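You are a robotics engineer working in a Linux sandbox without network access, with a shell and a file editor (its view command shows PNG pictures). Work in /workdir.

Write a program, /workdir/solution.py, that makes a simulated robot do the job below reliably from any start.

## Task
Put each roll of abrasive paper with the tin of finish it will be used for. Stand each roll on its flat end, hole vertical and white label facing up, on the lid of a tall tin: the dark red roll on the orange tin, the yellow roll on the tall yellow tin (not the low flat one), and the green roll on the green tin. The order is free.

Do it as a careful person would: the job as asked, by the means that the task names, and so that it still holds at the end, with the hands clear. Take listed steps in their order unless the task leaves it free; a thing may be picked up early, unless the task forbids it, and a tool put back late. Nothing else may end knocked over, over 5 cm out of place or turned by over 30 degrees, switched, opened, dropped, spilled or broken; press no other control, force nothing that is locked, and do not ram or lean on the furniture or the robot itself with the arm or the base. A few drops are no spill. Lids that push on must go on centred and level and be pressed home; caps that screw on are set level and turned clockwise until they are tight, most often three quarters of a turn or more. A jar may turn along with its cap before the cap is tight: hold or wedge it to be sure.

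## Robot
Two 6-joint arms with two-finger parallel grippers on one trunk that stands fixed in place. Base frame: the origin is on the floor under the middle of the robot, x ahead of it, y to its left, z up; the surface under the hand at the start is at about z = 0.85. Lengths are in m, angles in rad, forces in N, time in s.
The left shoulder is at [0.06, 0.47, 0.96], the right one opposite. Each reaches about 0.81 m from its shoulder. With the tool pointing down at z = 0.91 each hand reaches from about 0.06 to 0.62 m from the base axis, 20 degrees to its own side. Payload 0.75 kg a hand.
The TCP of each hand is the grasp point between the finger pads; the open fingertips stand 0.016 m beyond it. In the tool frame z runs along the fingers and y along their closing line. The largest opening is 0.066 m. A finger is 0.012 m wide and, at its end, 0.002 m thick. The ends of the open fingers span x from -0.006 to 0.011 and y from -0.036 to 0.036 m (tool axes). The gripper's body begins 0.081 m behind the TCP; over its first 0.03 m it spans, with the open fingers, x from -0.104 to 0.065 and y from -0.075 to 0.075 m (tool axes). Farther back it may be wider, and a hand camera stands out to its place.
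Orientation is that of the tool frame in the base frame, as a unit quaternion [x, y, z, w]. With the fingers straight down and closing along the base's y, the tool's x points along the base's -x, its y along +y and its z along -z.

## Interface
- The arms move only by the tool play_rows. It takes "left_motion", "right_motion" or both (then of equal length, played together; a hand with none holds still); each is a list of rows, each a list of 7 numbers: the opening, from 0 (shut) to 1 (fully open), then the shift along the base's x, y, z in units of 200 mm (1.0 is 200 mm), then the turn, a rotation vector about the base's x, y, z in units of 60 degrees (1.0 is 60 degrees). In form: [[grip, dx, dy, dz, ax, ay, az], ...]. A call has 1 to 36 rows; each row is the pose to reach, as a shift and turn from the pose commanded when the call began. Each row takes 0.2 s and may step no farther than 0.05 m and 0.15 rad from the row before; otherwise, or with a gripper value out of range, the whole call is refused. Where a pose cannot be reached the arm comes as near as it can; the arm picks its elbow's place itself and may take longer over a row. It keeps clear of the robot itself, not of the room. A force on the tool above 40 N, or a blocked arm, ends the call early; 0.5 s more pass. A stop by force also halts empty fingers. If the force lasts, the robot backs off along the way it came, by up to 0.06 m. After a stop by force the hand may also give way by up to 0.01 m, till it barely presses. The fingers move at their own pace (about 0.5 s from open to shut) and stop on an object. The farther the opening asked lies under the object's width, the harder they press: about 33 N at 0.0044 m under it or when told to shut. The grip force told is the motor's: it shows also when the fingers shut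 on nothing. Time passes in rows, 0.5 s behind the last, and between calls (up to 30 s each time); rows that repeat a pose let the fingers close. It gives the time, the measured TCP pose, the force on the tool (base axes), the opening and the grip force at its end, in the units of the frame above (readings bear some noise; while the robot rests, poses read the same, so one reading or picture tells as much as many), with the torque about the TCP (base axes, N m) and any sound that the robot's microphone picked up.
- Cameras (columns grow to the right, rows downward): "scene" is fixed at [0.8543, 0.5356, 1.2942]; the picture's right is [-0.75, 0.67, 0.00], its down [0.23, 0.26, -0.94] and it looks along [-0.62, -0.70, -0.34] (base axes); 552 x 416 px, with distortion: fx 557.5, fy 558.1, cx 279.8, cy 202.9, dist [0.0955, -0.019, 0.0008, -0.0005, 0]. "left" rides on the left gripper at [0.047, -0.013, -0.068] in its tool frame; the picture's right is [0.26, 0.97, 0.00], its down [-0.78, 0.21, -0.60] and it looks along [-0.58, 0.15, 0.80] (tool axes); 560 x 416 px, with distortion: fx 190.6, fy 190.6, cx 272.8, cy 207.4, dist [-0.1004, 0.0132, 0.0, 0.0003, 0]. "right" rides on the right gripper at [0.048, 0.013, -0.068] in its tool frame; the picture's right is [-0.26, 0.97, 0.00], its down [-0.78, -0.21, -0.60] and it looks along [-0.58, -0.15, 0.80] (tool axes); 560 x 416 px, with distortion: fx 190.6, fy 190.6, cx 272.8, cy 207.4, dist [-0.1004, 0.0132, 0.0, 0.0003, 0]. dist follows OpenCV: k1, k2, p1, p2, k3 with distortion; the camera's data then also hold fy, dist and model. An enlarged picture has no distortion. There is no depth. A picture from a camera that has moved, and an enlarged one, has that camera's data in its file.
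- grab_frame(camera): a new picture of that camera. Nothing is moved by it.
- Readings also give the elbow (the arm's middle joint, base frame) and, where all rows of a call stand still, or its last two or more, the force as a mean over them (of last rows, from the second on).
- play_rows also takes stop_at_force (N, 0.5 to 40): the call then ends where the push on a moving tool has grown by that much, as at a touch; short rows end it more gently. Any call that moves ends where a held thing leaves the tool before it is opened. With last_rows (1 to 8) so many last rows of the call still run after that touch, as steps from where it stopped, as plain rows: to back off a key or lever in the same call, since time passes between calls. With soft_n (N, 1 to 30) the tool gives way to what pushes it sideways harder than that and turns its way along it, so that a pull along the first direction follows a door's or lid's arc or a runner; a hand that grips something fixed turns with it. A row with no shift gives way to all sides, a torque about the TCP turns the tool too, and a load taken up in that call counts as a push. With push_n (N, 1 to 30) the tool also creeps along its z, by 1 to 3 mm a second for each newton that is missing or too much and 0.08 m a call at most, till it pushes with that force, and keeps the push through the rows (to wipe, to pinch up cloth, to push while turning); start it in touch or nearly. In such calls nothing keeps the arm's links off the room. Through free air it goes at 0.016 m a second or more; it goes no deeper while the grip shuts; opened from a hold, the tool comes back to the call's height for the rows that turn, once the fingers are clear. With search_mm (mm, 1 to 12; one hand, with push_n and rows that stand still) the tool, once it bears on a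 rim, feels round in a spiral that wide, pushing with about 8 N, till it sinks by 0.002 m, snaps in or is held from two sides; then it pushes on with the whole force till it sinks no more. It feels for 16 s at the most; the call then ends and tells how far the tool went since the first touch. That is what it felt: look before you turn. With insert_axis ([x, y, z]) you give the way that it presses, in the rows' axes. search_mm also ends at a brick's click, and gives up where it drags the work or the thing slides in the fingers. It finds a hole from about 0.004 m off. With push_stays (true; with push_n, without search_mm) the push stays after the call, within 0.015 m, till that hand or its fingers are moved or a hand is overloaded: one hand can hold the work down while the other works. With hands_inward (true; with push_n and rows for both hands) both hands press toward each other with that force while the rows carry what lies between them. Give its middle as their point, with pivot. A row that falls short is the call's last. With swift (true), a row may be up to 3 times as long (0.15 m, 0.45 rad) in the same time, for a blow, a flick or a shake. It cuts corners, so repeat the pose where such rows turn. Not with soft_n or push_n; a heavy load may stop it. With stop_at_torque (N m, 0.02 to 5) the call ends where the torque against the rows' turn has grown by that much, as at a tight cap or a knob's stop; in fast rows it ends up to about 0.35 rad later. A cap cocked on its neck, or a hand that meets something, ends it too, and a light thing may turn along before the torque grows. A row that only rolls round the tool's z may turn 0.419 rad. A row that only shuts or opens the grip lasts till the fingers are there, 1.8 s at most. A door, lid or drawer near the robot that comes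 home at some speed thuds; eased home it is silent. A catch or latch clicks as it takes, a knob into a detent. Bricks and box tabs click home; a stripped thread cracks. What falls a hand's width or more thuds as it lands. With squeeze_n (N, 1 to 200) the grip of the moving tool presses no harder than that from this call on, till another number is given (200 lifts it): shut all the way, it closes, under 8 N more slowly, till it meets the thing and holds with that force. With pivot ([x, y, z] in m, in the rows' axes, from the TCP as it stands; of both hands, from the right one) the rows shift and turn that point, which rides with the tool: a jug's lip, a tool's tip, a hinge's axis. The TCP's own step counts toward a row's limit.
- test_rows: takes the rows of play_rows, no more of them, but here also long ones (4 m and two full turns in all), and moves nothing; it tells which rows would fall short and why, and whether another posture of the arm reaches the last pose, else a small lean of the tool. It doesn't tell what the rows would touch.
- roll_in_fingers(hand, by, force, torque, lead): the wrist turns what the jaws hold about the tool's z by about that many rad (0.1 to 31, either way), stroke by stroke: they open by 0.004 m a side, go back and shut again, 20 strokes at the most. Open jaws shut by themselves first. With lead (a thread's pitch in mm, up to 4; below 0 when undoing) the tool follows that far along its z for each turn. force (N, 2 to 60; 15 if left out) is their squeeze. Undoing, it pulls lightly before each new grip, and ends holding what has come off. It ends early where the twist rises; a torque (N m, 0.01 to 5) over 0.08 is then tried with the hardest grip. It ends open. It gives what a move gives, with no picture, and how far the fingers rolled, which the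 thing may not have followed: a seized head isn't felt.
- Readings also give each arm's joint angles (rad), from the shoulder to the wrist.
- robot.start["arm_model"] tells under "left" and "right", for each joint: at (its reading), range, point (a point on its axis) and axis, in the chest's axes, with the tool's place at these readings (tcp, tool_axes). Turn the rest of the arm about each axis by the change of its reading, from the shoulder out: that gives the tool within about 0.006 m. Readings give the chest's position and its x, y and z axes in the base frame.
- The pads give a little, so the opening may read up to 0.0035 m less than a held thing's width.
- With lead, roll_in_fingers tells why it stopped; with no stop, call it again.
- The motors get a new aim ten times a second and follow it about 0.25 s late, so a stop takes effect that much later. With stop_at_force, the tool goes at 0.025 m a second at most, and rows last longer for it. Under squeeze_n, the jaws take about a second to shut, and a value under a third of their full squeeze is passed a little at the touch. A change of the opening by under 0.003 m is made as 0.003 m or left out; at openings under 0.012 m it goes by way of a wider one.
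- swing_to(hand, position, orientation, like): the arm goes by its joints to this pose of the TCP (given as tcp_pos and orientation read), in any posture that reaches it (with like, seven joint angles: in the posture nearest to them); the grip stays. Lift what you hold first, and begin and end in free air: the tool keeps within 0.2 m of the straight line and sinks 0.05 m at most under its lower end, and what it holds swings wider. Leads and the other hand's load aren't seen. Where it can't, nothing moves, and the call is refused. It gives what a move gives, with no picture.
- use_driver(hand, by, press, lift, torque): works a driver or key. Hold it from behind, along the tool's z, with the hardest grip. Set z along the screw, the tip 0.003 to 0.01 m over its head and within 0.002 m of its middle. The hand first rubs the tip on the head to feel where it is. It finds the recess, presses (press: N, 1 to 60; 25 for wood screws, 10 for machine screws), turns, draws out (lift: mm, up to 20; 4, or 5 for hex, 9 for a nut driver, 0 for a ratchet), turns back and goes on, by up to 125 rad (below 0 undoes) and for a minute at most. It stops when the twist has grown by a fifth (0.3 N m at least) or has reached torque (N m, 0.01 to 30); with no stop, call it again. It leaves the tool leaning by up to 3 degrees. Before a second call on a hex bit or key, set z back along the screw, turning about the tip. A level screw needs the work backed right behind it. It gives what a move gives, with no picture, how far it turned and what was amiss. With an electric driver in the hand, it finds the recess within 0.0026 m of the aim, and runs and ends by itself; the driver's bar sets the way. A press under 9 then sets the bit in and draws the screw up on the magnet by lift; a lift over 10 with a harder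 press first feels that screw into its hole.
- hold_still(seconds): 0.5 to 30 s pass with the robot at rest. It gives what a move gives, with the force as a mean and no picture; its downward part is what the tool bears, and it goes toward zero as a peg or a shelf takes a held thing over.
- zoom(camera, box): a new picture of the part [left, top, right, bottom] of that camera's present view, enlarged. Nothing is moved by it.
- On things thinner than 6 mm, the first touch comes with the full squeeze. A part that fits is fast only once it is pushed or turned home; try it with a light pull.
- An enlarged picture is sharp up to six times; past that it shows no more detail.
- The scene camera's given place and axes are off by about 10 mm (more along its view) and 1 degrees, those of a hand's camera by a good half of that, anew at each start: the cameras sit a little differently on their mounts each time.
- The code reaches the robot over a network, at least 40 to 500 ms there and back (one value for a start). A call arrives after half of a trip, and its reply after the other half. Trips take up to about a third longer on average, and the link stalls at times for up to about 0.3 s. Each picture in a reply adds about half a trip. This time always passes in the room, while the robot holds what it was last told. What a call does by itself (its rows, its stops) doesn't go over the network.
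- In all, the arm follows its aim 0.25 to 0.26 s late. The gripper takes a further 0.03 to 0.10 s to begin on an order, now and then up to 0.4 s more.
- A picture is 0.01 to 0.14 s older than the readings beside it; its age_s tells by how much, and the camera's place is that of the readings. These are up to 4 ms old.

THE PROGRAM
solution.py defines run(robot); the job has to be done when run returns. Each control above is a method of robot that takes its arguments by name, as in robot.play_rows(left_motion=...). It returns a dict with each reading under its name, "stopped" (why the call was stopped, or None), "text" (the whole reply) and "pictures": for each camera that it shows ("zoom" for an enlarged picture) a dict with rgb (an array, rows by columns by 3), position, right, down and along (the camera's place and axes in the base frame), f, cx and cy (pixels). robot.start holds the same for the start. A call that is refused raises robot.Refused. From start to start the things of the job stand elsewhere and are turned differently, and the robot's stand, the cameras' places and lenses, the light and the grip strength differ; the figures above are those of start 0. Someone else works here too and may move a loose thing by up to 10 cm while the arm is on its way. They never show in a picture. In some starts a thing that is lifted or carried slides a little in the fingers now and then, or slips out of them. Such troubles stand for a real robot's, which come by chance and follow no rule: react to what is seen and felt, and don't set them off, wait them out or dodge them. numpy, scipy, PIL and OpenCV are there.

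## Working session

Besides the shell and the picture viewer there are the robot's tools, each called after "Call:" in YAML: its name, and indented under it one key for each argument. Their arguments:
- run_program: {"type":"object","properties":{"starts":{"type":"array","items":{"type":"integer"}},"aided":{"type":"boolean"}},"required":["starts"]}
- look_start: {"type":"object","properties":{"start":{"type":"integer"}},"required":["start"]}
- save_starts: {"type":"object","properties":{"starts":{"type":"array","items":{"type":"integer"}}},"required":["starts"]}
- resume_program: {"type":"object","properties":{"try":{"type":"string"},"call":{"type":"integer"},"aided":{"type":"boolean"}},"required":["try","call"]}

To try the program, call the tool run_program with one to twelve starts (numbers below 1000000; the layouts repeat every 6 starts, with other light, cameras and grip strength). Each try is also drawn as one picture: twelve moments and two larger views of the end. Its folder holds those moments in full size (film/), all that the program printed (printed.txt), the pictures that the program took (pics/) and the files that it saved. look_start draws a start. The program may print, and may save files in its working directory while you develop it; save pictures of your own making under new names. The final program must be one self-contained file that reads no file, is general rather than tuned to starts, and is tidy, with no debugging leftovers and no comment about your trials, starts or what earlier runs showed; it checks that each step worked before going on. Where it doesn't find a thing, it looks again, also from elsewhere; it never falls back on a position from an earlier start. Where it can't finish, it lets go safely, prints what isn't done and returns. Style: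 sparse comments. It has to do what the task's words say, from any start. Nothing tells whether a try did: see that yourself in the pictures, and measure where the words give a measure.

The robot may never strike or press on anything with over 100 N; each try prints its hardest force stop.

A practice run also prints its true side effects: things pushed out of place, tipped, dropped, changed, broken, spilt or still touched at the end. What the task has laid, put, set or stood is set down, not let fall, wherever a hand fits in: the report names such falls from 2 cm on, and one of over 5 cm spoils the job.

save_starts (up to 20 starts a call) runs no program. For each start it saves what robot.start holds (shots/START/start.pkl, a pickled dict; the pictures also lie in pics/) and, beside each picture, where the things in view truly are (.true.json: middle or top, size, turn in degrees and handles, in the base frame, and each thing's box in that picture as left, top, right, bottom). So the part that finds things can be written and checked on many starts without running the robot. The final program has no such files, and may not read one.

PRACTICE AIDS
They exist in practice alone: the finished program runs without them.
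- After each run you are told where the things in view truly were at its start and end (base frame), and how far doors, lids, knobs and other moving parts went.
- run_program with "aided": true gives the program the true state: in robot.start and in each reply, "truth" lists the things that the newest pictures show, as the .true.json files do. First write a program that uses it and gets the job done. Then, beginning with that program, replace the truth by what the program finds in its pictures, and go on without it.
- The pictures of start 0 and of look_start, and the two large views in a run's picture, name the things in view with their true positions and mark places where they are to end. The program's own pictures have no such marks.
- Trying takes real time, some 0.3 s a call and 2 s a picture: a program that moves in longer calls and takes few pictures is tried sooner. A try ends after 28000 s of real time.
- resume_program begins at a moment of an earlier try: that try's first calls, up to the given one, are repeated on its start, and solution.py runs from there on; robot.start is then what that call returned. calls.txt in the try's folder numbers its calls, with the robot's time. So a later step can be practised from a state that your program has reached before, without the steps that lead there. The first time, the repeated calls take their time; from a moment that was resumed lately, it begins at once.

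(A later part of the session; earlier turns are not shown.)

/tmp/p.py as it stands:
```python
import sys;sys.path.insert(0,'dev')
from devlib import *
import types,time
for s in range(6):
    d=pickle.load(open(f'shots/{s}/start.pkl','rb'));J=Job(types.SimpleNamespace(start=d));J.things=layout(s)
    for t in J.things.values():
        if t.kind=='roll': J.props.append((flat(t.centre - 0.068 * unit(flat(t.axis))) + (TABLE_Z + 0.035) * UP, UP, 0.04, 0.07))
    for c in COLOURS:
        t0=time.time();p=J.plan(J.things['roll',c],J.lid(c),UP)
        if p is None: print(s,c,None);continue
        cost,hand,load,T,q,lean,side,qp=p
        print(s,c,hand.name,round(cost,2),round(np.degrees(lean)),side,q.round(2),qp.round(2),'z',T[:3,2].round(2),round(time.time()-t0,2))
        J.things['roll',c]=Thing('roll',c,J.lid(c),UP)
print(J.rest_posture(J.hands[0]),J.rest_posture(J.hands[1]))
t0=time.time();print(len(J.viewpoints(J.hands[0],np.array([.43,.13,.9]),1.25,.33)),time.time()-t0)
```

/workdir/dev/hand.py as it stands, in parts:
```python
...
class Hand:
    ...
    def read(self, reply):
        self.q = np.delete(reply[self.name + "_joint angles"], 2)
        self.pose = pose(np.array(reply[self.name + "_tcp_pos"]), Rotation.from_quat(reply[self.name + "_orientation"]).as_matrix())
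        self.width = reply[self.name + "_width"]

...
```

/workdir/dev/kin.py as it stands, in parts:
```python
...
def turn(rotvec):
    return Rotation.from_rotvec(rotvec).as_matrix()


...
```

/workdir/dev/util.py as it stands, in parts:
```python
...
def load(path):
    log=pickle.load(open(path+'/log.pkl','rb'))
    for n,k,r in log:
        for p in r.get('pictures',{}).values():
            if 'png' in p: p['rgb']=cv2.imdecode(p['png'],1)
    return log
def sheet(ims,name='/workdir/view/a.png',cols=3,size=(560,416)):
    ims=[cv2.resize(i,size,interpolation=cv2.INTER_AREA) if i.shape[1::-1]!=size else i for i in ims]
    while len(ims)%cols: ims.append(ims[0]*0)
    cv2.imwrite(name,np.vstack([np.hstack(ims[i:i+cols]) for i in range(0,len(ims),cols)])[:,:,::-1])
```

```bash
cd /workdir; cat dev/hand.py dev/job.py dev/rec.py dev/util.py dev/devlib.py dev/build.sh
```

```text
OPENING = 0.066
TIP = np.array([0.0025, 0.0, 0.016])

# The hand as spheres (x, y, z, radius) in tool axes; the fingers' y is measured from the pad.
FINGER_BALLS = np.array([[0.0025, 0.002, 0.011, 0.006], [0.0025, 0.006, -0.002, 0.012], [0.003, 0.011, -0.02, 0.018],
                         [0.017, 0.012, -0.038, 0.017], [-0.01, 0.012, -0.038, 0.017]])
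BODY_BALLS = np.array([[0, y, -0.072, 0.028] for y in (-0.058, -0.02, 0.02, 0.058)]
                      + [[0.05, 0, -0.085, 0.026], [-0.093, 0, -0.11, 0.036], [-0.05, 0, -0.11, 0.022],
                         [0, 0, -0.11, 0.038], [0, 0, -0.155, 0.042]])
FINGER_HULLS = [
    np.array([[0.0075, 0, 0.016], [-0.003, 0, 0.016], [0.0075, 0.002, 0.016], [0.0155, 0.003, -0.022], [0.0155, 0.019, -0.022],
              [-0.016, 0.004, -0.022], [-0.016, 0.019, -0.022]]),
    np.array([[x, y, z] for x, z in ((0.015, -0.022), (0.023, -0.029), (0.026, -0.037), (0.019, -0.075), (-0.018, -0.075), (-0.018, -0.028))
              for y in (0.004, 0.026)]),
]


class Trouble(Exception):
    pass


class Hand:
    def __init__(self, robot, name):
        self.robot, self.name = robot, name
        self.kin = Kinematics(robot.start["arm_model"][name], np.array(robot.start["chest position"]))
        self.side = np.sign(self.kin.shoulder[1])
        self.grip, self.load = 1.0, None
        self.read(robot.start)
        self.command, self.synced = self.pose, False
        self.mount = np.linalg.inv(self.pose) @ View(robot.start["pictures"][name]).pose
        self.camera, self.camera_score = self.mount, 0.0

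    def read(self, reply):
        self.q = np.delete(reply[self.name + "_joint angles"], 2)
        self.pose = pose(np.array(reply[self.name + "_tcp_pos"]), Rotation.from_quat(reply[self.name + "_orientation"]).as_matrix())
        self.width = reply[self.name + "_width"]

    def view(self, picture):
        """The picture in axes in which the fingers truly are where the hand is read, with the fingers masked."""
        view = View(picture)
        tool = view.pose @ np.linalg.inv(self.mount)
        if self.camera_score < 0.93 and self.load is None and self.width > 0.04:
            seen, score = locate_fingers(view, tool, self.width)
            if score > self.camera_score:
                self.camera, self.camera_score = np.linalg.inv(seen) @ view.pose, score
        view.place(tool @ self.camera)
        for hull in FINGER_HULLS:
            for finger in on_fingers(hull, self.width):
                view.hide(apply(tool, finger))
        view.tool = tool
        return view

    def look(self):
        return self.view(self.robot.grab_frame(camera=self.name)["pictures"][self.name])

    def balls(self, q, load=None):
        """Centres and radii of spheres round fingers, load, hand and arm, and how many come before the hand's body."""
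        local = [np.column_stack([f, FINGER_BALLS[:, 3]]) for f in on_fingers(FINGER_BALLS[:, :3], OPENING if load is None else 0.04)]
        if load is not None:
            a, b = perpendiculars(load.axis, np.array([0.6, 0.8, 0]))
            local.append([[*(load.centre + 0.035 * (np.cos(t) * a + np.sin(t) * b)), 0.02] for t in np.arange(10) * np.pi / 5])
        low = sum(map(len, local))
        local = np.concatenate(local + [BODY_BALLS])
        elbow, wrist, T = self.kin.joints(q)
        arm = [elbow + s * (wrist - elbow) for s in np.linspace(0, 1, 6)] + [elbow + s * (self.kin.shoulder - elbow) for s in (0.25, 0.5)]
        return np.concatenate([apply(T, local[:, :3]), np.stack(arm, -2)], -2), np.r_[local[:, 3], [0.042] * len(arm)], low

    def dead_band(self, q):
        """Reading minus command at which each joint starts to move forward, and backward, against friction and weight."""
        out = np.linalg.norm((self.kin.joints(q)[1] - self.kin.shoulder)[:2])
        return np.array([-0.002, 0.004, -0.003, -0.002, 0.001, -0.002]), np.array([0.002, 0.094 * out, 0.012, 0.002, 0.005, 0.002])

    def play(self, poses, **options):
        while len(poses):
            turns = rotvec(poses[:36, :3, :3] @ self.command[:3, :3].T)
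            wide = np.linalg.norm(turns, axis=1) > 2.4
            n = wide.argmax() + 1 if wide.any() else len(turns)
            rows = np.column_stack([np.full(n, self.grip), (poses[:n, :3, 3] - self.command[:3, 3]) / 0.2, turns[:n] / (np.pi / 3)])
            reply = self.robot.play_rows(**{self.name + "_motion": rows.tolist()}, **options)
            self.read(reply)
            self.command, poses = poses[n - 1], poses[n:]
            if reply["stopped"]:
                self.command, self.synced = self.kin.forward(self.q - np.mean(self.dead_band(self.q), 0)), False
                raise Trouble(f"the {self.name} hand was stopped: {reply['stopped']}")

    def sync(self):
        """Makes the commanded pose known again; needs free air."""
        q = self.q - np.mean(self.dead_band(self.q), 0)
        T = self.kin.forward(q)
        try:
            self.read(self.robot.swing_to(hand=self.name, position=T[:3, 3].tolist(), like=np.insert(q, 2, 0).tolist(),
                                          orientation=Rotation.from_matrix(T[:3, :3]).as_quat().tolist()))
            self.command, self.synced = T, True
        except self.robot.Refused:
            pass

    def follow(self, waypoints, pace=0.03, fine=False, **options):
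        """Moves through joint waypoints, leading each joint by its dead band."""
        corners = np.vstack([self.q, waypoints])
        dense = np.concatenate([np.linspace(a, b, 24, endpoint=False) for a, b in zip(corners, corners[1:])] + [corners[-1:]])
        T = self.kin.forward(dense)
        effort = np.maximum(np.linalg.norm(np.diff(T[:, :3, 3], axis=0), axis=1) / pace,
                            np.linalg.norm(rotvec(T[1:, :3, :3] @ np.swapaxes(T[:-1, :3, :3], 1, 2)), axis=1) / 0.11)
        clock = np.r_[0, np.cumsum(effort + 1e-9)]
        steps = np.ones(int(clock[-1]) + 2)
        steps[[0, -1]] = 0.5
        path = np.column_stack([np.interp(np.cumsum(steps) / steps.sum() * clock[-1], clock, column) for column in dense.T])
        lag = start = self.q - self.kin.inverse(self.command)[0]
        rows, before, last = [], self.q, self.command
        for q in path:
            low, high = self.dead_band(q)
            if fine:
                low, high = np.minimum(low, start), np.maximum(high, start)
            share = np.clip(np.abs(q - before) * len(path) / 0.003, 0, 1)
            lag = lag + share * (np.where(q > before, low, high) - lag)
            T = self.kin.forward(q - lag)
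            size = max(np.linalg.norm(T[:3, 3] - last[:3, 3]) / 0.047, np.linalg.norm(rotvec(T[:3, :3] @ last[:3, :3].T)) / 0.135)
            rows.extend(between(last, T, int(size) + 1))
            before, last = q, T
        self.play(np.array(rows + [last]), **options)

    def glide(self, T, pace=0.012, tolerance=0.002, corrections=2, **options):
        """Moves the tool in a straight line and corrects what the readings show to be left."""
        for attempt in range(corrections + 1):
            path, slack = self.kin.inverse(between(self.pose, T, 8))
            if slack[-1] < -0.04 or np.abs(np.diff(np.vstack([self.q, path]), axis=0)).max() > 0.5:
                raise Trouble(f"the {self.name} hand can't reach there")
            self.follow(path, pace, fine=attempt > 0, **options)
            if np.linalg.norm(self.pose[:3, 3] - T[:3, 3]) < tolerance:
                break

    def set_opening(self, width):
        self.grip = min(width / OPENING, 1.0)
        self.play(np.array([self.command] * 3))


COLOURS = ("green", "red", "yellow")
SURE = {"roll": 0.68, "tin": 0.58}
CLUTTER_Z = TABLE_Z + 0.045
STAND_OFF = 0.075


def note(*a):
    pass


def flat(v):
    return v * [1, 1, 0]


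def angle_between(a, b):
    return np.arccos(np.clip(a @ b, -1, 1))


def align(a, b):
    return turn(unit(np.cross(a, b)) * angle_between(a, b))


def backed(T, distance):
    return shifted(T, -distance * T[..., :3, 2])


def poses_holding(load, centre, axis, count=72):
    """Tool poses, all round the axis, that bring a held roll to this centre and axis."""
    axes = turn(np.arange(count)[:, None] * 2 * np.pi / count * axis) @ align(load.axis, axis)
    return pose(centre - axes @ load.centre, axes)


def nearest_holding(load, centre, axis, T):
    axes = align(T[:3, :3] @ load.axis, axis) @ T[:3, :3]
    return pose(centre - axes @ load.centre, axes)


def wall_grip(colour, lean, side):
    """The roll in tool axes when the fingers, leaning about their closing line, pinch its wall."""
    axis, ahead = np.array([np.sin(lean), 0, -np.cos(lean)]), np.array([np.cos(lean), 0, np.sin(lean)])
    half_tip, taper = 0.0048, np.tan(lean + 0.35)
    chord = 0.030 + 0.005 * np.clip((lean - 0.6) / 0.25, 0, 1)
    depth = min((chord - 2 * half_tip * np.cos(lean)) / taper - half_tip * np.sin(lean), 0.019)
    chord = 2 * half_tip * np.cos(lean) + (depth + half_tip * np.sin(lean)) * taper
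    across = (ROLL_R + np.sqrt(HOLE_R ** 2 - chord ** 2 / 4)) / 2
    centre = TIP + (depth - ROLL_H / 2) * axis + (half_tip * np.cos(lean) - chord / 2) * ahead + [0, side * across, 0]
    return Thing("roll", colour, centre, axis)


def levelling(view, things):
    """Small turn about the camera and lift that make the tins in this view stand upright on the bench."""
    rows, wanted = [np.diag([1 / 0.06, 1 / 0.06, 1 / 0.012])], [np.zeros(3)]
    for thing in things:
        if thing.kind == "tin":
            lever, trust = thing.centre - view.eye, 0.25 / np.linalg.norm(thing.centre - view.eye)
            rows.append(trust * np.array([[0, 1 / 0.03, 0], [-1 / 0.03, 0, 0], np.array([lever[1], -lever[0], 1]) / 0.004]))
            wanted.append(trust * np.array([*(-thing.axis[:2] / 0.03), (TABLE_Z + TIN_H / 2 - thing.centre[2]) / 0.004]))
    x = np.linalg.lstsq(np.vstack(rows), np.concatenate(wanted), rcond=None)[0]
    axes = turn([x[0], x[1], 0])
    return pose(view.eye - axes @ view.eye + x[2] * UP, axes)


def cylinder_distance(points, centre, axis, radius, height):
    along = (points - centre) @ axis
    side = np.linalg.norm(points - centre - along[..., None] * axis, axis=-1) - radius
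    end = np.abs(along) - height / 2
    return np.hypot(np.maximum(side, 0), np.maximum(end, 0)) + np.minimum(np.maximum(side, end), 0)


class Job:
    def __init__(self, robot):
        self.robot = robot
        self.hands = [Hand(robot, "left"), Hand(robot, "right")]
        self.things, self.props = {}, []
        self.labelled = set()

    def other(self, hand):
        return self.hands[hand is self.hands[0]]

    # ---- free space

    def solids(self, skip=()):
        sizes = {"roll": (ROLL_R, ROLL_H), "tin": (TIN_R, TIN_H)}
        return self.props + [(t.centre, t.axis, *sizes[t.kind]) for key, t in self.things.items() if key not in skip]

    def clearance(self, hand, q, load=None, skip=(), partner=()):
        """Least distance of the arm, hand and load from everything known, for postures q."""
        centres, radii, low = hand.balls(q, load)
        floor = np.where(np.arange(len(radii)) < low, TABLE_Z - 0.03, CLUTTER_Z - 0.015)
        gap = np.minimum(centres[..., 2] - floor, 0.80 - centres[..., 0])
        for solid in self.solids(skip):
            gap = np.minimum(gap, cylinder_distance(centres, *solid))
        other = self.other(hand)
        for posture in partner:
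            there, sizes, _ = other.balls(posture, other.load)
            apart = np.sqrt(np.maximum((centres ** 2).sum(-1)[..., None] + (there ** 2).sum(-1) - 2 * centres @ there.T, 0))
            gap = np.minimum(gap, (apart - sizes).min(-1) - 0.025)
        return (gap - radii).min(-1)

    def raised(self, hand, q, height):
        T = hand.kin.forward(q)
        inward = unit(flat(hand.kin.shoulder - T[:3, 3]))
        for pull in (0, 0.5, 1.0):
            p, slack = hand.kin.inverse(shifted(T, height * (UP + pull * inward)))
            if slack > 0.05 and np.abs(p - q).max() < 1.2:
                return [p]
        return []

    def travel(self, hand, goal):
        """Goes to a posture by the shortest of some routes that keep well above the things on the bench."""
        if not hand.synced:
            hand.sync()
        if np.abs(goal - hand.q).max() < 0.02:
            return
        starts, ends = ([[]] + [self.raised(hand, q, h) for h in (0.04, 0.09, 0.15)] for q in (hand.q, goal))
        best = None
        for route in [a + via + b + [goal] for a in starts for b in ends for via in ([], [self.rest_posture(hand)])]:
            corners = np.vstack([hand.q, route])
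            path = np.concatenate([np.linspace(a, b, int(np.abs(b - a).max() / 0.06) + 3) for a, b in zip(corners, corners[1:])])
            gap = self.clearance(hand, path, hand.load, partner=[self.other(hand).q])
            centres, radii, _ = hand.balls(path, hand.load)
            step = np.linalg.norm(np.diff(centres, axis=0), axis=-1).max(-1)
            sweep = np.linalg.norm(np.diff(centres[..., :2], axis=0), axis=-1)
            too_low = np.maximum(LID_Z + 0.025 + radii - centres[1:, :, 2], 0)
            cost = step.sum() + step @ np.maximum(0.05 - gap[1:], 0) * 150 + (sweep * too_low).max(-1).sum() * 100
            if gap.min() > min(0.012, gap[0] - 0.003, gap[-1] - 0.003) and (best is None or cost < best[0]):
                best = cost, route
        if best is None:
            raise Trouble(f"no free way for the {hand.name} arm")
        hand.follow(best[1])

    def rest_posture(self, hand):
        return hand.kin.inverse(pose(np.array([0.33, 0.36 * hand.side, 1.17]), spin(0, -0.25 * hand.side) @ spin(1, np.pi - 0.1)))[0]

    def rest(self, hand):
        self.travel(hand, self.rest_posture(hand))

    # ---- looking

    def viewpoints(self, hand, target, elevation, distance, facing=None, partner=()):
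        """Postures from which the hand's camera has a free view of the target, best first."""
        az, el, far, roll = (g.ravel() for g in np.meshgrid(
            np.arange(18) * np.pi / 9, np.unique(np.clip(elevation + np.array([-0.2, 0, 0.2, 0.45]), 0.3, 1.5)),
            distance * np.array([0.9, 1.1, 1.4]), np.arange(8) * np.pi / 4))
        axes = spin(2, az) @ spin(1, np.pi / 2 + el) @ spin(2, roll)
        eyes = target - far[:, None] * axes[..., 2]
        axes = axes @ spin(1, 0.1)
        q, slack = hand.kin.inverse(pose(eyes - axes @ hand.camera[:3, 3], axes))
        cost = 3 * np.abs(el - elevation) + 4 * np.abs(far / distance - 1) + 0.35 * np.abs(q - hand.q).sum(-1)
        if facing is not None:
            cost += 8 * np.maximum(0.8 - unit(eyes - target) @ facing, 0)
        keep = slack > 0.12
        q, eyes, cost = q[keep], eyes[keep], cost[keep]
        other = self.other(hand)
        gap = self.clearance(hand, q, partner=[other.q, *partner])
        aims = target + np.array([[0, 0, 0.02], [0, 0, -0.045], [0.045, 0, 0], [-0.045, 0, 0], [0, 0.045, 0], [0, -0.045, 0]])
        sight = aims[:, None] + np.linspace(0.1, 0.95, 14)[:, None] * (eyes[:, None, None] - aims[:, None])
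        blocked = np.zeros(sight.shape[:-1], bool)
        for solid in self.solids():
            if np.linalg.norm(flat(solid[0] - target)) > 0.05:
                blocked |= cylinder_distance(sight, *solid) < 0.005
        centres, radii, low = other.balls(other.q)
        for centre, radius in zip(centres[low:], radii[low:]):
            blocked |= np.linalg.norm(sight - centre, axis=-1) < radius + 0.005
        cost += 8 * blocked.any(-1).mean(-1) + 40 * np.maximum(0.06 - gap, 0)
        return [q[i] for i in np.argsort(cost) if gap[i] > 0.03]

    def go_look(self, hand, target, elevation, distance, avoid=(), **options):
        options = [q for q in self.viewpoints(hand, target, elevation, distance, **options) if all(
            np.linalg.norm(hand.kin.forward(q)[:3, 3] - spot) > 0.09 for spot in avoid)]
        for q in options[:4]:
            try:
                self.travel(hand, q)
                return hand.look()
            except Trouble as trouble:
                note(trouble)
        raise Trouble(f"the {hand.name} hand finds no place to look from")

    def believable(self, view, thing):
        return thing.score > SURE[thing.kind] and (thing.kind == "tin" or face_on(view, thing) > 0.2)

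    def find(self, view, key, anywhere=True):
        """The thing in the view's own axes, or None; it is sought first where it was seen last."""
        best = Thing(*key, np.zeros(3), UP)
        if key in self.things:
            best = search_near(view, self.things[key], 0.04)
        if anywhere and not (self.believable(view, best) and best.score > 0.8):
            best = max(best, search(view, *key), key=lambda t: t.score + self.believable(view, t))
        note("  find", key, round(best.score, 2), best.centre.round(3), best.axis.round(2))
        if not self.believable(view, best):
            return None
        base = best.centre[2] - (rest_height(best.axis) if best.kind == "roll" else TIN_H / 2)
        if best.kind == "tin":
            return best if abs(base - TABLE_Z) < 0.05 and best.axis[2] > 0.97 else None
        return best if TABLE_Z - 0.05 < base < LID_Z + 0.09 else None

    def level(self, view):
        tins = [self.find(view, key, anywhere=False) for key in self.things if key[0] == "tin"]
        return levelling(view, [tin for tin in tins if tin])

    def remember(self, view, thing, level):
        if thing.kind == "roll":
            label, known = label_side(view, thing), self.things.get(thing.key)
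            if label is not None:
                thing.axis = label
                self.labelled.add(thing.key)
            elif thing.key in self.labelled and known and abs(known.axis @ thing.axis) > 0.9 and np.linalg.norm(known.centre - thing.centre) < 0.04:
                thing.axis = thing.axis * np.sign(known.axis @ thing.axis)
            else:
                self.labelled.discard(thing.key)
        placed = thing.moved(level)
        if thing.kind == "tin":
            placed.centre, placed.axis = np.r_[placed.centre[:2], TABLE_Z + TIN_H / 2], UP
        placed.range = np.linalg.norm(thing.centre - view.eye)
        self.things[thing.key] = placed

    def take_stock(self, view, keys):
        found = [thing for thing in (self.find(view, key) for key in keys) if thing]
        level = levelling(view, found) if any(thing.kind == "tin" for thing in found) else self.level(view)
        for thing in found:
            known, far = self.things.get(thing.key), np.linalg.norm(thing.centre - view.eye)
            if far < 0.6 and (known is None or thing.score - far > known.score - known.range):
                self.remember(view, thing, level)

    def survey(self, keys):
        """Looks over the bench, from more and more places, until all of these things are found."""
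        for key in keys:
            self.things.pop(key, None)
        sweeps = [(0.43, 0.13), (0.54, 0.2), (0.33, 0.25), (0.45, 0.42), (0.62, 0.05), (0.3, 0.05)]
        for x, y in sweeps:
            for hand in self.hands:
                if hand.load is None:
                    try:
                        self.take_stock(self.go_look(hand, np.array([x, y * hand.side, 0.9]), 1.25, 0.33), keys)
                    except Trouble as trouble:
                        note(trouble)
                    if all(key in self.things for key in keys) and hand is self.hands[1]:
                        return
            if all(key in self.things for key in keys):
                return

    # ---- planning

    def pick_options(self, hand, load, centre, axis):
        """Grasp poses on a roll with their costs, infinite where out of reach or blocked."""
        T = poses_holding(load, centre, axis)
        q, slack = hand.kin.inverse(np.stack([T, backed(T, STAND_OFF), shifted(T, 0.06 * UP)]))
        cost = np.full(len(T), np.inf)
        ok = (slack.min(0) > 0.06) & (np.abs(q - q[0]).max((0, 2)) < 1.2)
        if ok.any():
            gap = self.clearance(hand, q[:, ok], skip=[load.key]).min(0)
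            cost[ok] = np.where(gap > 0.006, 40 * np.maximum(0.045 - gap, 0) + 3 * np.maximum(0.35 - slack.min(0)[ok], 0), np.inf)
        return T, q[1], cost

    def place_options(self, hand, load, centre, axis, skip):
        T = poses_holding(load, centre, axis)
        q, slack = hand.kin.inverse(np.stack([T, backed(T, 0.065), shifted(T, 0.012 * UP)]))
        cost = np.full(len(T), np.inf)
        ok = (slack.min(0) > 0.02) & (np.abs(q - q[0]).max((0, 2)) < 1.2)
        if ok.any():
            gap = self.clearance(hand, q[:, ok], skip=skip).min(0)
            cost[ok] = np.where(gap > 0.004, 40 * np.maximum(0.04 - gap, 0) + 4 * np.maximum(0.45 - slack.min(0)[ok], 0), np.inf)
        return T, q[1], cost

    def plan(self, roll, goal, goal_axis):
        """Best hand, grip and grasp pose to take the roll by the end its axis points out of and set it down at the goal."""
        best = None
        for hand in self.hands:
            for lean in np.radians([15, 25, 30, 35, 40, 45, 50]):
                for side in (-1, 1):
                    load = wall_grip(roll.colour, lean, side)
                    T, q_pick, pick = self.pick_options(hand, load, roll.centre, roll.axis)
                    _, q_place, place = self.place_options(hand, load, goal, goal_axis, [roll.key])
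                    cost = (pick[:, None] + place + 0.12 * np.abs(q_pick[:, None] - q_place).max(-1)
                            + 0.5 * abs(lean - 0.5) + 5 * max(lean - 0.6, 0))
                    i, j = np.unravel_index(cost.argmin(), cost.shape)
                    if np.isfinite(cost[i, j]) and (best is None or cost[i, j] < best[0]):
                        best = cost[i, j], hand, load, T[i], q_pick[i], lean, side, q_place[j]
        return best

    # ---- handling

    def pick(self, hand, load, T, q):
        key = load.key
        hand.grip = 0.056 / OPENING
        self.travel(hand, q)
        for distance in (STAND_OFF, 0.035, 0.0):
            view = hand.look()
            expected = self.things[key] if distance == STAND_OFF else roll
            roll = search_near(view, expected, 0.04 if distance == STAND_OFF else 0.015, 0.2)
            roll.axis = roll.axis * np.sign(roll.axis @ expected.axis)
            note("  pick look", round(roll.score, 2), roll.centre.round(4), roll.axis.round(3), "label", label_side(view, roll))
            if roll.score < 0.6 or angle_between(roll.axis, expected.axis) > 0.35:
                raise Trouble("the roll isn't where it was seen")
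            T = nearest_holding(load, roll.centre, roll.axis, T)
            hand.glide(backed(T, 0.035 if distance == STAND_OFF else 0.012 if distance else 0), tolerance=0.002 if distance < 0.05 else 0.004)
            note("  at", (1000 * (hand.pose[:3, 3] - T[:3, 3]) @ T[:3, :3]).round(1))
        self.in_hand(hand, load, "before")
        hand.set_opening(0.0)
        note("  width", hand.width)
        self.in_hand(hand, load, "closed")
        hand.load = load
        del self.things[key]
        hand.glide(shifted(hand.pose, 0.06 * UP), corrections=0)
        hand.load = self.in_hand(hand, load, "lifted")

    def in_hand(self, hand, load, tag):
        view = hand.look()
        roll = search_near(view, load.moved(view.tool), 0.012, 0.25).moved(np.linalg.inv(view.tool))
        roll.axis = roll.axis * np.sign(roll.axis @ load.axis)
        note("  in hand", tag, round(roll.score, 2), "width", hand.width, (1000 * (roll.centre - load.centre)).round(1), np.degrees(rotvec(align(load.axis, roll.axis))).round(1))
        return roll

    def lid(self, colour):
        return self.things["tin", colour].centre + (TIN_H + ROLL_H) / 2 * UP

    def place(self, hand, colour):
        eye = self.other(hand)
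        T, q, cost = self.place_options(hand, hand.load, self.lid(colour), UP, [])
        i = (cost + 0.12 * np.abs(q - hand.q).max(-1)).argmin()
        note("  place cost", cost[i], q[i].round(2))
        self.travel(hand, q[i])
        hand.load = self.in_hand(hand, hand.load, "carried")
        view = self.go_look(eye, self.lid(colour) - 0.01 * UP, 0.6, 0.26, partner=[hand.kin.inverse(T[i])[0]])
        for height in (0.02, 0.008, -0.003, None):
            tin = self.find(view, ("tin", colour))
            level = self.level(view)
            roll = search_near(view, hand.load.moved(hand.pose), 0.045, 0.15)
            tin, roll = tin.moved(level), roll.moved(level)
            roll.axis = roll.axis * np.sign(roll.axis[2])
            miss = tin.centre + (TIN_H + ROLL_H) / 2 * UP - roll.centre
            note("  place look", round(roll.score, 2), "miss", (1000 * miss).round(1), "tilt", roll.axis.round(3), "read", hand.load.moved(hand.pose).axis.round(3))
            if height is None:
                break
            held = hand.load.moved(hand.pose)
            axis = align(roll.axis, UP) @ held.axis if height > 0.015 else held.axis
            T = nearest_holding(hand.load, held.centre + miss + height * UP, axis, hand.pose)
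            hand.glide(T, corrections=2 if height > 0 else 0, tolerance=0.003)
            note("  at", (1000 * (hand.pose[:3, 3] - T[:3, 3])).round(1), hand.q.round(2))
            view = eye.look()
        hand.set_opening(0.052)
        self.things["roll", colour] = hand.load.moved(hand.pose)
        hand.load = None
        hand.glide(backed(hand.pose, 0.07), corrections=0)
        view = eye.look()
        roll, tin = self.find(view, ("roll", colour)), self.find(view, ("tin", colour))
        note("  result", (1000 * (roll.centre - tin.centre)).round(1), label_side(view, roll))
        self.rest(hand)
        self.rest(eye)

    def run(self):
        for hand in self.hands:
            hand.view(self.robot.start["pictures"][hand.name])
        self.survey(list(CHROMA))
        for key, thing in self.things.items():
            note(key, thing.centre.round(3), thing.axis.round(2), round(thing.score, 2), key in self.labelled)
            if thing.kind == "roll" and 0.15 < abs(thing.axis[2]) < 0.97:
                top = thing.axis * np.sign(thing.axis[2])
                self.props.append((flat(thing.centre - 0.068 * unit(flat(top))) + (TABLE_Z + 0.035) * UP, UP, 0.04, 0.07))
        for colour in COLOURS:
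            cost, hand, load, T, q, lean, side, q_place = self.plan(self.things["roll", colour], self.lid(colour), UP)
            note(colour, hand.name, "cost", round(cost, 2), "lean", np.degrees(lean), side, q.round(2), q_place.round(2), hand.camera_score)
            self.rest(self.other(hand))
            self.pick(hand, load, T, q)
            self.place(hand, colour)


def run(robot):
    Job(robot).run()


import pickle as _pickle, time as _time


class _Rec:
    def __init__(self, robot):
        self._r, self.log, self.start, self.Refused = robot, [("start", {}, robot.start)], robot.start, robot.Refused

    def __getattr__(self, name):
        def call(**k):
            r = getattr(self._r, name)(**k)
            self.log.append((name, k, r))
            return r
        return call


_run = run
_out = None


def note(*a):
    print(f"[{len(_REC.log) - 1}]", *a, file=_out, flush=True)


def run(robot):
    global _out, _REC
    _REC = rec = _Rec(robot)
    _out = open("out.txt", "w")
    t = _time.process_time()
    try:
        _run(rec)
    except Exception:
        import traceback
        traceback.print_exc(file=_out)
        print("CRASH", traceback.format_exc()[-200:])
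    finally:
        _out.close()
        print("cpu", round(_time.process_time() - t))
        for n, k, r in rec.log:
            for p in r.get("pictures", {}).values():
                p["png"] = cv2.imencode(".png", p["rgb"])[1]
        _pickle.dump([(n, k, {**r, "pictures": {c: {a: b for a, b in p.items() if a != "rgb"} for c, p in r.get("pictures", {}).items()}}) for n, k, r in rec.log], open("log.pkl", "wb"))
import pickle,cv2,numpy as np,glob
np.set_printoptions(precision=4,suppress=True,linewidth=170)
def load(path):
    log=pickle.load(open(path+'/log.pkl','rb'))
    for n,k,r in log:
        for p in r.get('pictures',{}).values():
            if 'png' in p: p['rgb']=cv2.imdecode(p['png'],1)
    return log
def sheet(ims,name='/workdir/view/a.png',cols=3,size=(560,416)):
    ims=[cv2.resize(i,size,interpolation=cv2.INTER_AREA) if i.shape[1::-1]!=size else i for i in ims]
    while len(ims)%cols: ims.append(ims[0]*0)
    cv2.imwrite(name,np.vstack([np.hstack(ims[i:i+cols]) for i in range(0,len(ims),cols)])[:,:,::-1])
import sys
sys.path.insert(0,'/workdir/dev')
from util import *
for _f in ('kin','vis','hand','job'): exec(open(f'/workdir/dev/{_f}.py').read())
def draw(im,view,t,col=(0,255,255),sc=1):
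    p,n,v=outline(t.kind,t.centre,t.axis,view.eye,96)
    for u in view.project(p[v]): cv2.circle(im,(int((u[0]+.5)*sc*16-8),int((u[1]+.5)*sc*16-8)),10,col,-1,cv2.LINE_AA,4)
    u=view.project(t.centre)*sc;cv2.putText(im,f'{t.score:.2f}',(int(u[0])-12,int(u[1])+4),0,.4,(255,255,255))
TINS={'varnish tin':'red','shellac tin':'yellow','hard wax oil tin':'green'}
def layout(s):
    import json
    out={};rolls={}
    for c in('scene','left','right'):
      for k in (0,6,12):
        for t in json.load(open(f'/workdir/shots/{s%6+k}/pics/000_{c}.true.json'))['things']:
            if t['name'] in TINS: out['tin',TINS[t['name']]]=Thing('tin',TINS[t['name']],np.array(t['centre']),UP)
            if t['name']=='abrasive roll': rolls[t['centre'][1]]=t
    for col,y,n in zip(('red','green','yellow'),sorted(rolls),([0,-.7986,.6018],[0,.7986,.6018],[-.7547,0,.656])):
        out['roll',col]=Thing('roll',col,np.array(rolls[y]['centre']),unit(np.array(n)))
    return out
cd /workdir/dev; cat kin.py vis.py hand.py job.py $1 rec.py > ../solution.py
```

```bash
cd /workdir; python3 - <<'E'
s=open('dev/kin.py').read()
s=s.replace('''    return Rotation.from_rotvec(rotvec).as_matrix()
''','''    return Rotation.from_rotvec(np.reshape(rotvec, (-1, 3))).as_matrix().reshape(np.shape(rotvec) + (3,))
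''')
open('dev/kin.py','w').write(s)
E
python3 /tmp/p.py; nproc; ls runs; cat shots/0/pics/000_scene.true.json | head -c 3000
```

```text
0 green right 1.71 35 -1 [ 1.26  0.68  0.99 -0.73  1.83 -2.65] [ 0.82  0.57  0.86 -0.29  1.16 -2.63] z [ 0.52 -0.51 -0.69] 0.08
0 red right 1.44 35 -1 [ 0.35  0.05  1.82  0.45  1.46 -0.92] [ 0.81  0.19  1.46 -0.58  1.27 -1.87] z [-0.29  0.36 -0.89] 0.09
0 yellow left 1.44 35 1 [ 0.93 -0.06  1.96 -0.07  0.73  1.5 ] [0.31 0.4  1.15 0.47 1.19 2.23] z [ 0.33 -0.37 -0.87] 0.11
1 green left 1.56 35 1 [ 0.79  0.59  0.99  0.39  1.47 -0.54] [ 0.75  0.56  0.89 -0.39  1.22 -2.43] z [-0.2  -0.33 -0.92] 0.07
1 red right 1.46 35 -1 [ 0.54  0.3   1.47  0.44  1.43 -0.78] [ 0.83  0.57  0.86 -0.58  1.51 -1.9 ] z [-0.25  0.34 -0.91] 0.08
1 yellow left 1.45 35 1 [ 0.58 -0.16  2.07  0.19  0.74  1.01] [0.06 0.41 1.13 0.57 1.37 1.93] z [ 0.33 -0.37 -0.87] 0.09
2 green right 1.47 35 -1 [ 1.26  0.68  0.99 -0.73  1.83 -2.65] [ 0.97  0.59  0.84 -0.5   1.37 -2.16] z [ 0.52 -0.51 -0.69] 0.09
2 red right 1.43 35 1 [ 0.49 -0.27  2.18  0.25  0.76 -1.67] [ 0.65  0.36  1.22 -0.31  1.03 -2.58] z [ 0.33  0.37 -0.87] 0.08
2 yellow left 1.43 35 1 [ 0.93 -0.06  1.96 -0.07  0.73  1.5 ] [0.34 0.38 1.18 0.46 1.17 2.25] z [ 0.33 -0.37 -0.87] 0.11
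3 green left 3.65 50 -1 [ 1.16  0.51  1.22 -0.58  0.98 -0.77] [0.61 0.6  0.96 0.38 0.77 2.63] z [ 0.6  -0.22 -0.77] 0.06
3 red right 1.44 35 1 [ 0.55 -0.05  1.95  0.21  0.76 -1.58] [ 0.71  0.55  0.9  -0.32  1.17 -2.56] z [ 0.33  0.37 -0.87] 0.08
3 yellow left 1.44 35 1 [ 0.71 -0.06  1.96  0.1   0.73  1.19] [0.12 0.4  1.16 0.56 1.33 1.97] z [ 0.33 -0.37 -0.87] 0.1
4 green right 1.47 35 -1 [ 1.26  0.68  0.99 -0.73  1.83 -2.65] [ 0.97  0.48  1.02 -0.51  1.3  -2.12] z [ 0.52 -0.51 -0.69] 0.1
4 red right 1.44 35 -1 [ 0.35  0.05  1.82  0.45  1.46 -0.92] [ 0.79  0.14  1.53 -0.58  1.24 -1.88] z [-0.29  0.36 -0.89] 0.09
4 yellow left 1.43 35 1 [ 0.93 -0.05  1.96 -0.07  0.73  1.5 ] [0.33 0.34 1.24 0.47 1.15 2.24] z [ 0.33 -0.37 -0.87] 0.1
5 green right 1.5 35 -1 [ 1.19  0.79  0.83 -0.81  1.84 -2.68] [ 0.87  0.58  0.85 -0.44  1.28 -2.32] z [ 0.54 -0.53 -0.65] 0.07
5 red right 1.44 35 -1 [ 0.31  0.2   1.62  0.44  1.52 -0.94] [ 0.71  0.3   1.3  -0.57  1.31 -1.91] z [-0.29  0.36 -0.89] 0.08
5 yellow left 1.44 35 1 [0.82 0.05 1.83 0.02 0.74 1.34] [0.24 0.45 1.07 0.49 1.25 2.18] z [ 0.33 -0.37 -0.87] 0.1
[ 0.2387 -0.2819  1.5206  0.2205  1.7392  0.3062] [ 0.2387 -0.2817  1.5204  0.2205  1.7392  0.3062]
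344 0.033702850341796875
2
002_start1
003_start3
004_start6
004_start7
004_start9
005_start14
005_start15
{"time_s": 0.0, "things": [{"name": "abrasive roll", "centre": [0.35, -0.245, 0.901], "size": [0.1, 0.1, 0.036], "yaw": -90.0, "tilt": 53, "foot_top_z": [0.85, 0.952], "box": [170, 210, 230, 261]}, {"name": "varnish tin", "centre": [0.502, -0.19, 0.909], "size": [0.11, 0.11, 0.118], "yaw": -56.0, "tilt": 0, "foot_top_z": [0.85, 0.968], "box": [92, 218, 173, 323]}, {"name": "abrasive roll", "centre": [0.344, 0.134, 0.899], "size": [0.1, 0.1, 0.036], "yaw": -89.0, "tilt": 49, "foot_top_z": [0.843, 0.955], "box": [329, 287, 410, 358]}, {"name": "shellac tin", "centre": [0.542, 0.175, 0.909], "size": [0.11, 0.11, 0.118], "yaw": 67.0, "tilt": 0, "foot_top_z": [0.85, 0.968], "box": [216, 320, 330, 417]}, {"name": "abrasive roll", "centre": [0.35, -0.095, 0.901], "size": [0.1, 0.1, 0.036], "yaw": -90.0, "tilt": 53, "foot_top_z": [0.85, 0.952], "box": [220, 230, 286, 298]}, {"name": "hard wax oil tin", "centre": [0.538, -0.011, 0.909], "size": [0.11, 0.11, 0.118], "yaw": -168.0, "tilt": 0, "foot_top_z": [0.85, 0.968], "box": [128, 262, 224, 394]}, {"name": "battery pack", "centre": [0.35, -0.17, 0.885], "size": [0.076, 0.056, 0.07], "yaw": -90.0, "tilt": 0, "foot_top_z": [0.85, 0.92], "box": [200, 229, 252, 289]}, {"name": "tape measure", "centre": [0.4, 0.13, 0.883], "size": [0.072, 0.032, 0.067], "yaw": -90.0, "tilt": 0, "foot_top_z": [0.85, 0.917], "box": [312, 316, 366, 387]}, {"name": "oak rail", "centre": [0.52, -0.4, 0.865], "size": [0.2, 0.05, 0.03], "yaw": -97.0, "tilt": 0, "foot_top_z": [0.85, 0.88], "box": [41, 227, 99, 288]}, {"name": "middle bench drawer", "centre": [0.429, -0.075, 0.695], "handles": [[0.194, -0.075, 0.725]], "moves": "slides", "axis": [-1.0, 0.0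, 0.0], "now": 0.0, "shut_open": [0.0, 0.36]}, {"name": "glue brush", "centre": [0.62, -0.38, 0.857], "size": [0.176, 0.041, 0.013], "yaw": -90.0, "tilt": 0, "foot_top_z": [0.85, 0.863], "handles": [[0.62, -0.329, 0.856]], "box": [-7, 257, 42, 306]}]}
```

View /workdir/start0/pics/000_scene.png

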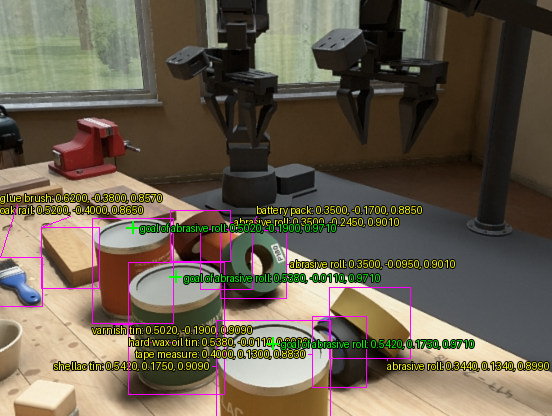

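```bash
cd /workdir; sh dev/build.sh; python3 -c "import solution"
```

```text
(no output)
```

Call:
run_program:
  starts: [0]
  aided: true

```text
start 0: the program ran to its end; ended at 44 s after 25 calls; force stops 0; side effects: abrasive roll is still touched; picture: runs/006_start0/film.png
truly, at the start (base frame, m): abrasive roll middle [0.35, -0.245, 0.901], turned -90.0 degrees; varnish tin middle [0.502, -0.19, 0.909], turned -56.0 degrees; abrasive roll middle [0.344, 0.134, 0.899], turned -89.0 degrees; shellac tin middle [0.542, 0.175, 0.909], turned 67.0 degrees; abrasive roll middle [0.35, -0.095, 0.901], turned -90.0 degrees; hard wax oil tin middle [0.538, -0.011, 0.909], turned -168.0 degrees; battery pack middle [0.35, -0.17, 0.885], turned -90.0 degrees; tape measure middle [0.4, 0.13, 0.883], turned -90.0 degrees; oak rail middle [0.52, -0.4, 0.865], turned -97.0 degrees; middle bench drawer middle [0.429, -0.075, 0.695], slid to 0.0 (shut 0.0, open 0.36); glue brush middle [0.62, -0.38, 0.857], turned -90.0 degrees
truly, at the end (base frame, m): abrasive roll middle [0.351, -0.246, 0.901], turned -91.0 degrees; varnish tin middle [0.502, -0.19, 0.909], turned -56.0 degrees; abrasive roll middle [0.344, 0.134, 0.899], turned -89.0 degrees; shellac tin middle [0.542, 0.175, 0.909], turned 67.0 degrees; abrasive roll middle [0.41, -0.143, 0.967], turned 48.0 degrees; hard wax oil tin middle [0.538, -0.011, 0.909], turned -168.0 degrees; battery pack middle [0.35, -0.172, 0.885], turned -89.0 degrees; tape measure middle [0.4, 0.13, 0.883], turned -90.0 degrees; sanding block middle [0.68, 0.15, 0.865], turned -73.0 degrees; felt polishing block middle [0.7, -0.02, 0.871], turned -57.0 degrees; oil dish middle [0.72, -0.17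, 0.873], turned -90.0 degrees; oak rail middle [0.52, -0.4, 0.865], turned -97.0 degrees; wooden mallet middle [0.7, 0.41, 0.88], turned -87.0 degrees; dowelled rail middle [0.57, 0.43, 0.87], turned -90.0 degrees; glue brush middle [0.62, -0.38, 0.857], turned -90.0 degrees; glue pot middle [0.7, -0.34, 0.873], turned -90.0 degrees
truly, parts that move: middle bench drawer slides from 0 (shut) to 360 (open) mm: 0 at the start, 0 to 0 on the way, 0 at the end; right dowel slides from 0 (shut) to 14 (open) mm: 0 at the start, 0 to 0 on the way, 0 at the end; left dowel slides from 0 (shut) to 14 (open) mm: 0 at the start, 0 to 0 on the way, 0 at the end
CRASH ^^^^^^^^^^^^^^^^^^^^^^^^^^^^^^^^^^^^^^^^^^^^
  File "solution.py", line 518, in glide
    raise Trouble(f"the {self.name} hand can't reach there")
<run_path>.Trouble: the right hand can't reach there

cpu 4
```

```bash
cd /workdir; cat runs/006_start0/out.txt; cat > dev/show.py <<'E'
import sys,os;sys.path.insert(0,'/workdir/dev')
from util import *
if os.path.exists('/workdir/view/a.png'): os.remove('/workdir/view/a.png')
log=load(glob.glob('/workdir/runs/'+sys.argv[1])[0])
want=[int(a) for a in sys.argv[2:]]
ims=[]
for i,(n,k,r) in enumerate(log):
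    for c,p in r.get('pictures',{}).items():
        if (i in want) or (not want and i):
            im=p['rgb'].copy();cv2.putText(im,f'{i} {c}',(5,18),0,.6,(255,0,255),2);ims.append(im)
sheet(ims[:12],cols=3 if len(ims)>4 else 2)
E
python3 dev/show.py '006*'
```

```text
[3]   find ('roll', 'red') 0.0 [0. 0. 0.] [0. 0. 1.]
[3]   find ('roll', 'yellow') 0.93 [0.348 0.139 0.898] [-0.74  0.09  0.66]
[3]   find ('roll', 'green') 0.67 [ 0.359 -0.106  0.872] [-0.2   0.67  0.71]
[3]   find ('tin', 'red') 0.83 [ 0.503 -0.188  0.905] [-0.02  0.    1.  ]
[3]   find ('tin', 'yellow') 0.72 [0.545 0.177 0.906] [ 0.03 -0.01  1.  ]
[3]   find ('tin', 'green') 0.75 [ 0.542 -0.011  0.905] [-0.02 -0.01  1.  ]
[6]   find ('roll', 'red') 0.87 [ 0.351 -0.245  0.898] [ 0.01 -0.8   0.6 ]
[6]   find ('roll', 'yellow') 0.44 [0.523 0.198 0.854] [0.85 0.47 0.24]
[6]   find ('roll', 'green') 0.97 [ 0.349 -0.094  0.899] [-0.01  0.79  0.61]
[6]   find ('tin', 'red') 0.67 [ 0.503 -0.187  0.901] [ 0.02 -0.01  1.  ]
[6]   find ('tin', 'yellow') 0.79 [0.539 0.183 0.906] [-0.01 -0.    1.  ]
[6]   find ('tin', 'green') 0.79 [ 0.536 -0.006  0.902] [0.03 0.02 1.  ]
[6] ('roll', 'yellow') [0.349 0.138 0.9  ] [-0.75  0.09  0.66] 0.93 False
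[6] ('tin', 'red') [ 0.504 -0.189  0.909] [0. 0. 1.] 0.83 False
[6] ('tin', 'yellow') [0.546 0.176 0.909] [0. 0. 1.] 0.72 False
[6] ('tin', 'green') [ 0.543 -0.012  0.909] [0. 0. 1.] 0.75 False
[6] ('roll', 'red') [ 0.357 -0.247  0.902] [ 0.   -0.79  0.61] 0.87 True
[6] ('roll', 'green') [ 0.355 -0.096  0.903] [-0.02  0.8   0.6 ] 0.97 False
[6] green right cost 1.82 lean 40.0 -1 [ 1.29  0.59  1.17 -0.79  1.7  -2.57] [ 0.89  0.56  0.93 -0.48  1.13 -2.34] 0.9444444444444444
[10]   pick look 0.92 [ 0.347  -0.0956  0.8978] [0.002 0.789 0.614] label [0.00209551 0.78907151 0.61429778]
[11]   at [ -0.7  -1.4 -35.4]
[12]   pick look 0.8 [ 0.3471 -0.0961  0.8983] [-0.001  0.786  0.618] label [-0.0008396   0.78588462  0.61837259]
[13]   at [ -0.7  -1.3 -11.8]
[14]   pick look 0.73 [ 0.347  -0.096   0.8988] [0.009 0.787 0.617] label None
[15]   at [-0.5 -1.7 -0.3]
[16]   in hand before 0.77 width 0.0561 [ 1.3  1.4 -0.1] [-0.1 -0.3 -0.1]
[17]   width 0.0292
[18]   in hand closed 0.77 width 0.0292 [ 1.5  0.1 -1.7] [ 0.1 -0.6  0. ]
[20]   in hand lifted 0.84 width 0.025 [ 7.4 -1.4  6. ] [-1.3 15.8 -1.1]
[20]   place cost inf [0.68 1.02 0.2  0.36 2.21 1.  ]
[23]   in hand carried 0.9 width 0.0248 [ 0.1  0.1 -0.3] [0.1 0.6 0. ]
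[25]   find ('tin', 'green') 0.62 [ 0.539 -0.01   0.903] [-0.02 -0.    1.  ]
[25]   find ('tin', 'red') 0.6 [ 0.5   -0.186  0.903] [-0.01  0.02  1.  ]
[25]   find ('tin', 'yellow') 0.78 [0.543 0.178 0.907] [ 0.01 -0.    1.  ]
[25]   find ('tin', 'green') 0.62 [ 0.538 -0.01   0.903] [-0.02 -0.    1.  ]
[25]   place look 0.0 miss [538.4  -4.8 979.8] tilt [-0.     0.006  1.   ] read [ 0.012 -0.002  1.   ]
Traceback (most recent call last):
  File "solution.py", line 928, in run
    _run(rec)
    ~~~~^^^^^
  File "solution.py", line 896, in run
    Job(robot).run()
    ~~~~~~~~~~~~~~^^
  File "solution.py", line 892, in run
    self.place(hand, colour)
    ~~~~~~~~~~^^^^^^^^^^^^^^
  File "solution.py", line 865, in place
    hand.glide(T, corrections=2 if height > 0 else 0, tolerance=0.003)
    ~~~~~~~~~~^^^^^^^^^^^^^^^^^^^^^^^^^^^^^^^^^^^^^^^^^^^^^^^^^^^^^^^^
  File "solution.py", line 518, in glide
    raise Trouble(f"the {self.name} hand can't reach there")
<run_path>.Trouble: the right hand can't reach there
```

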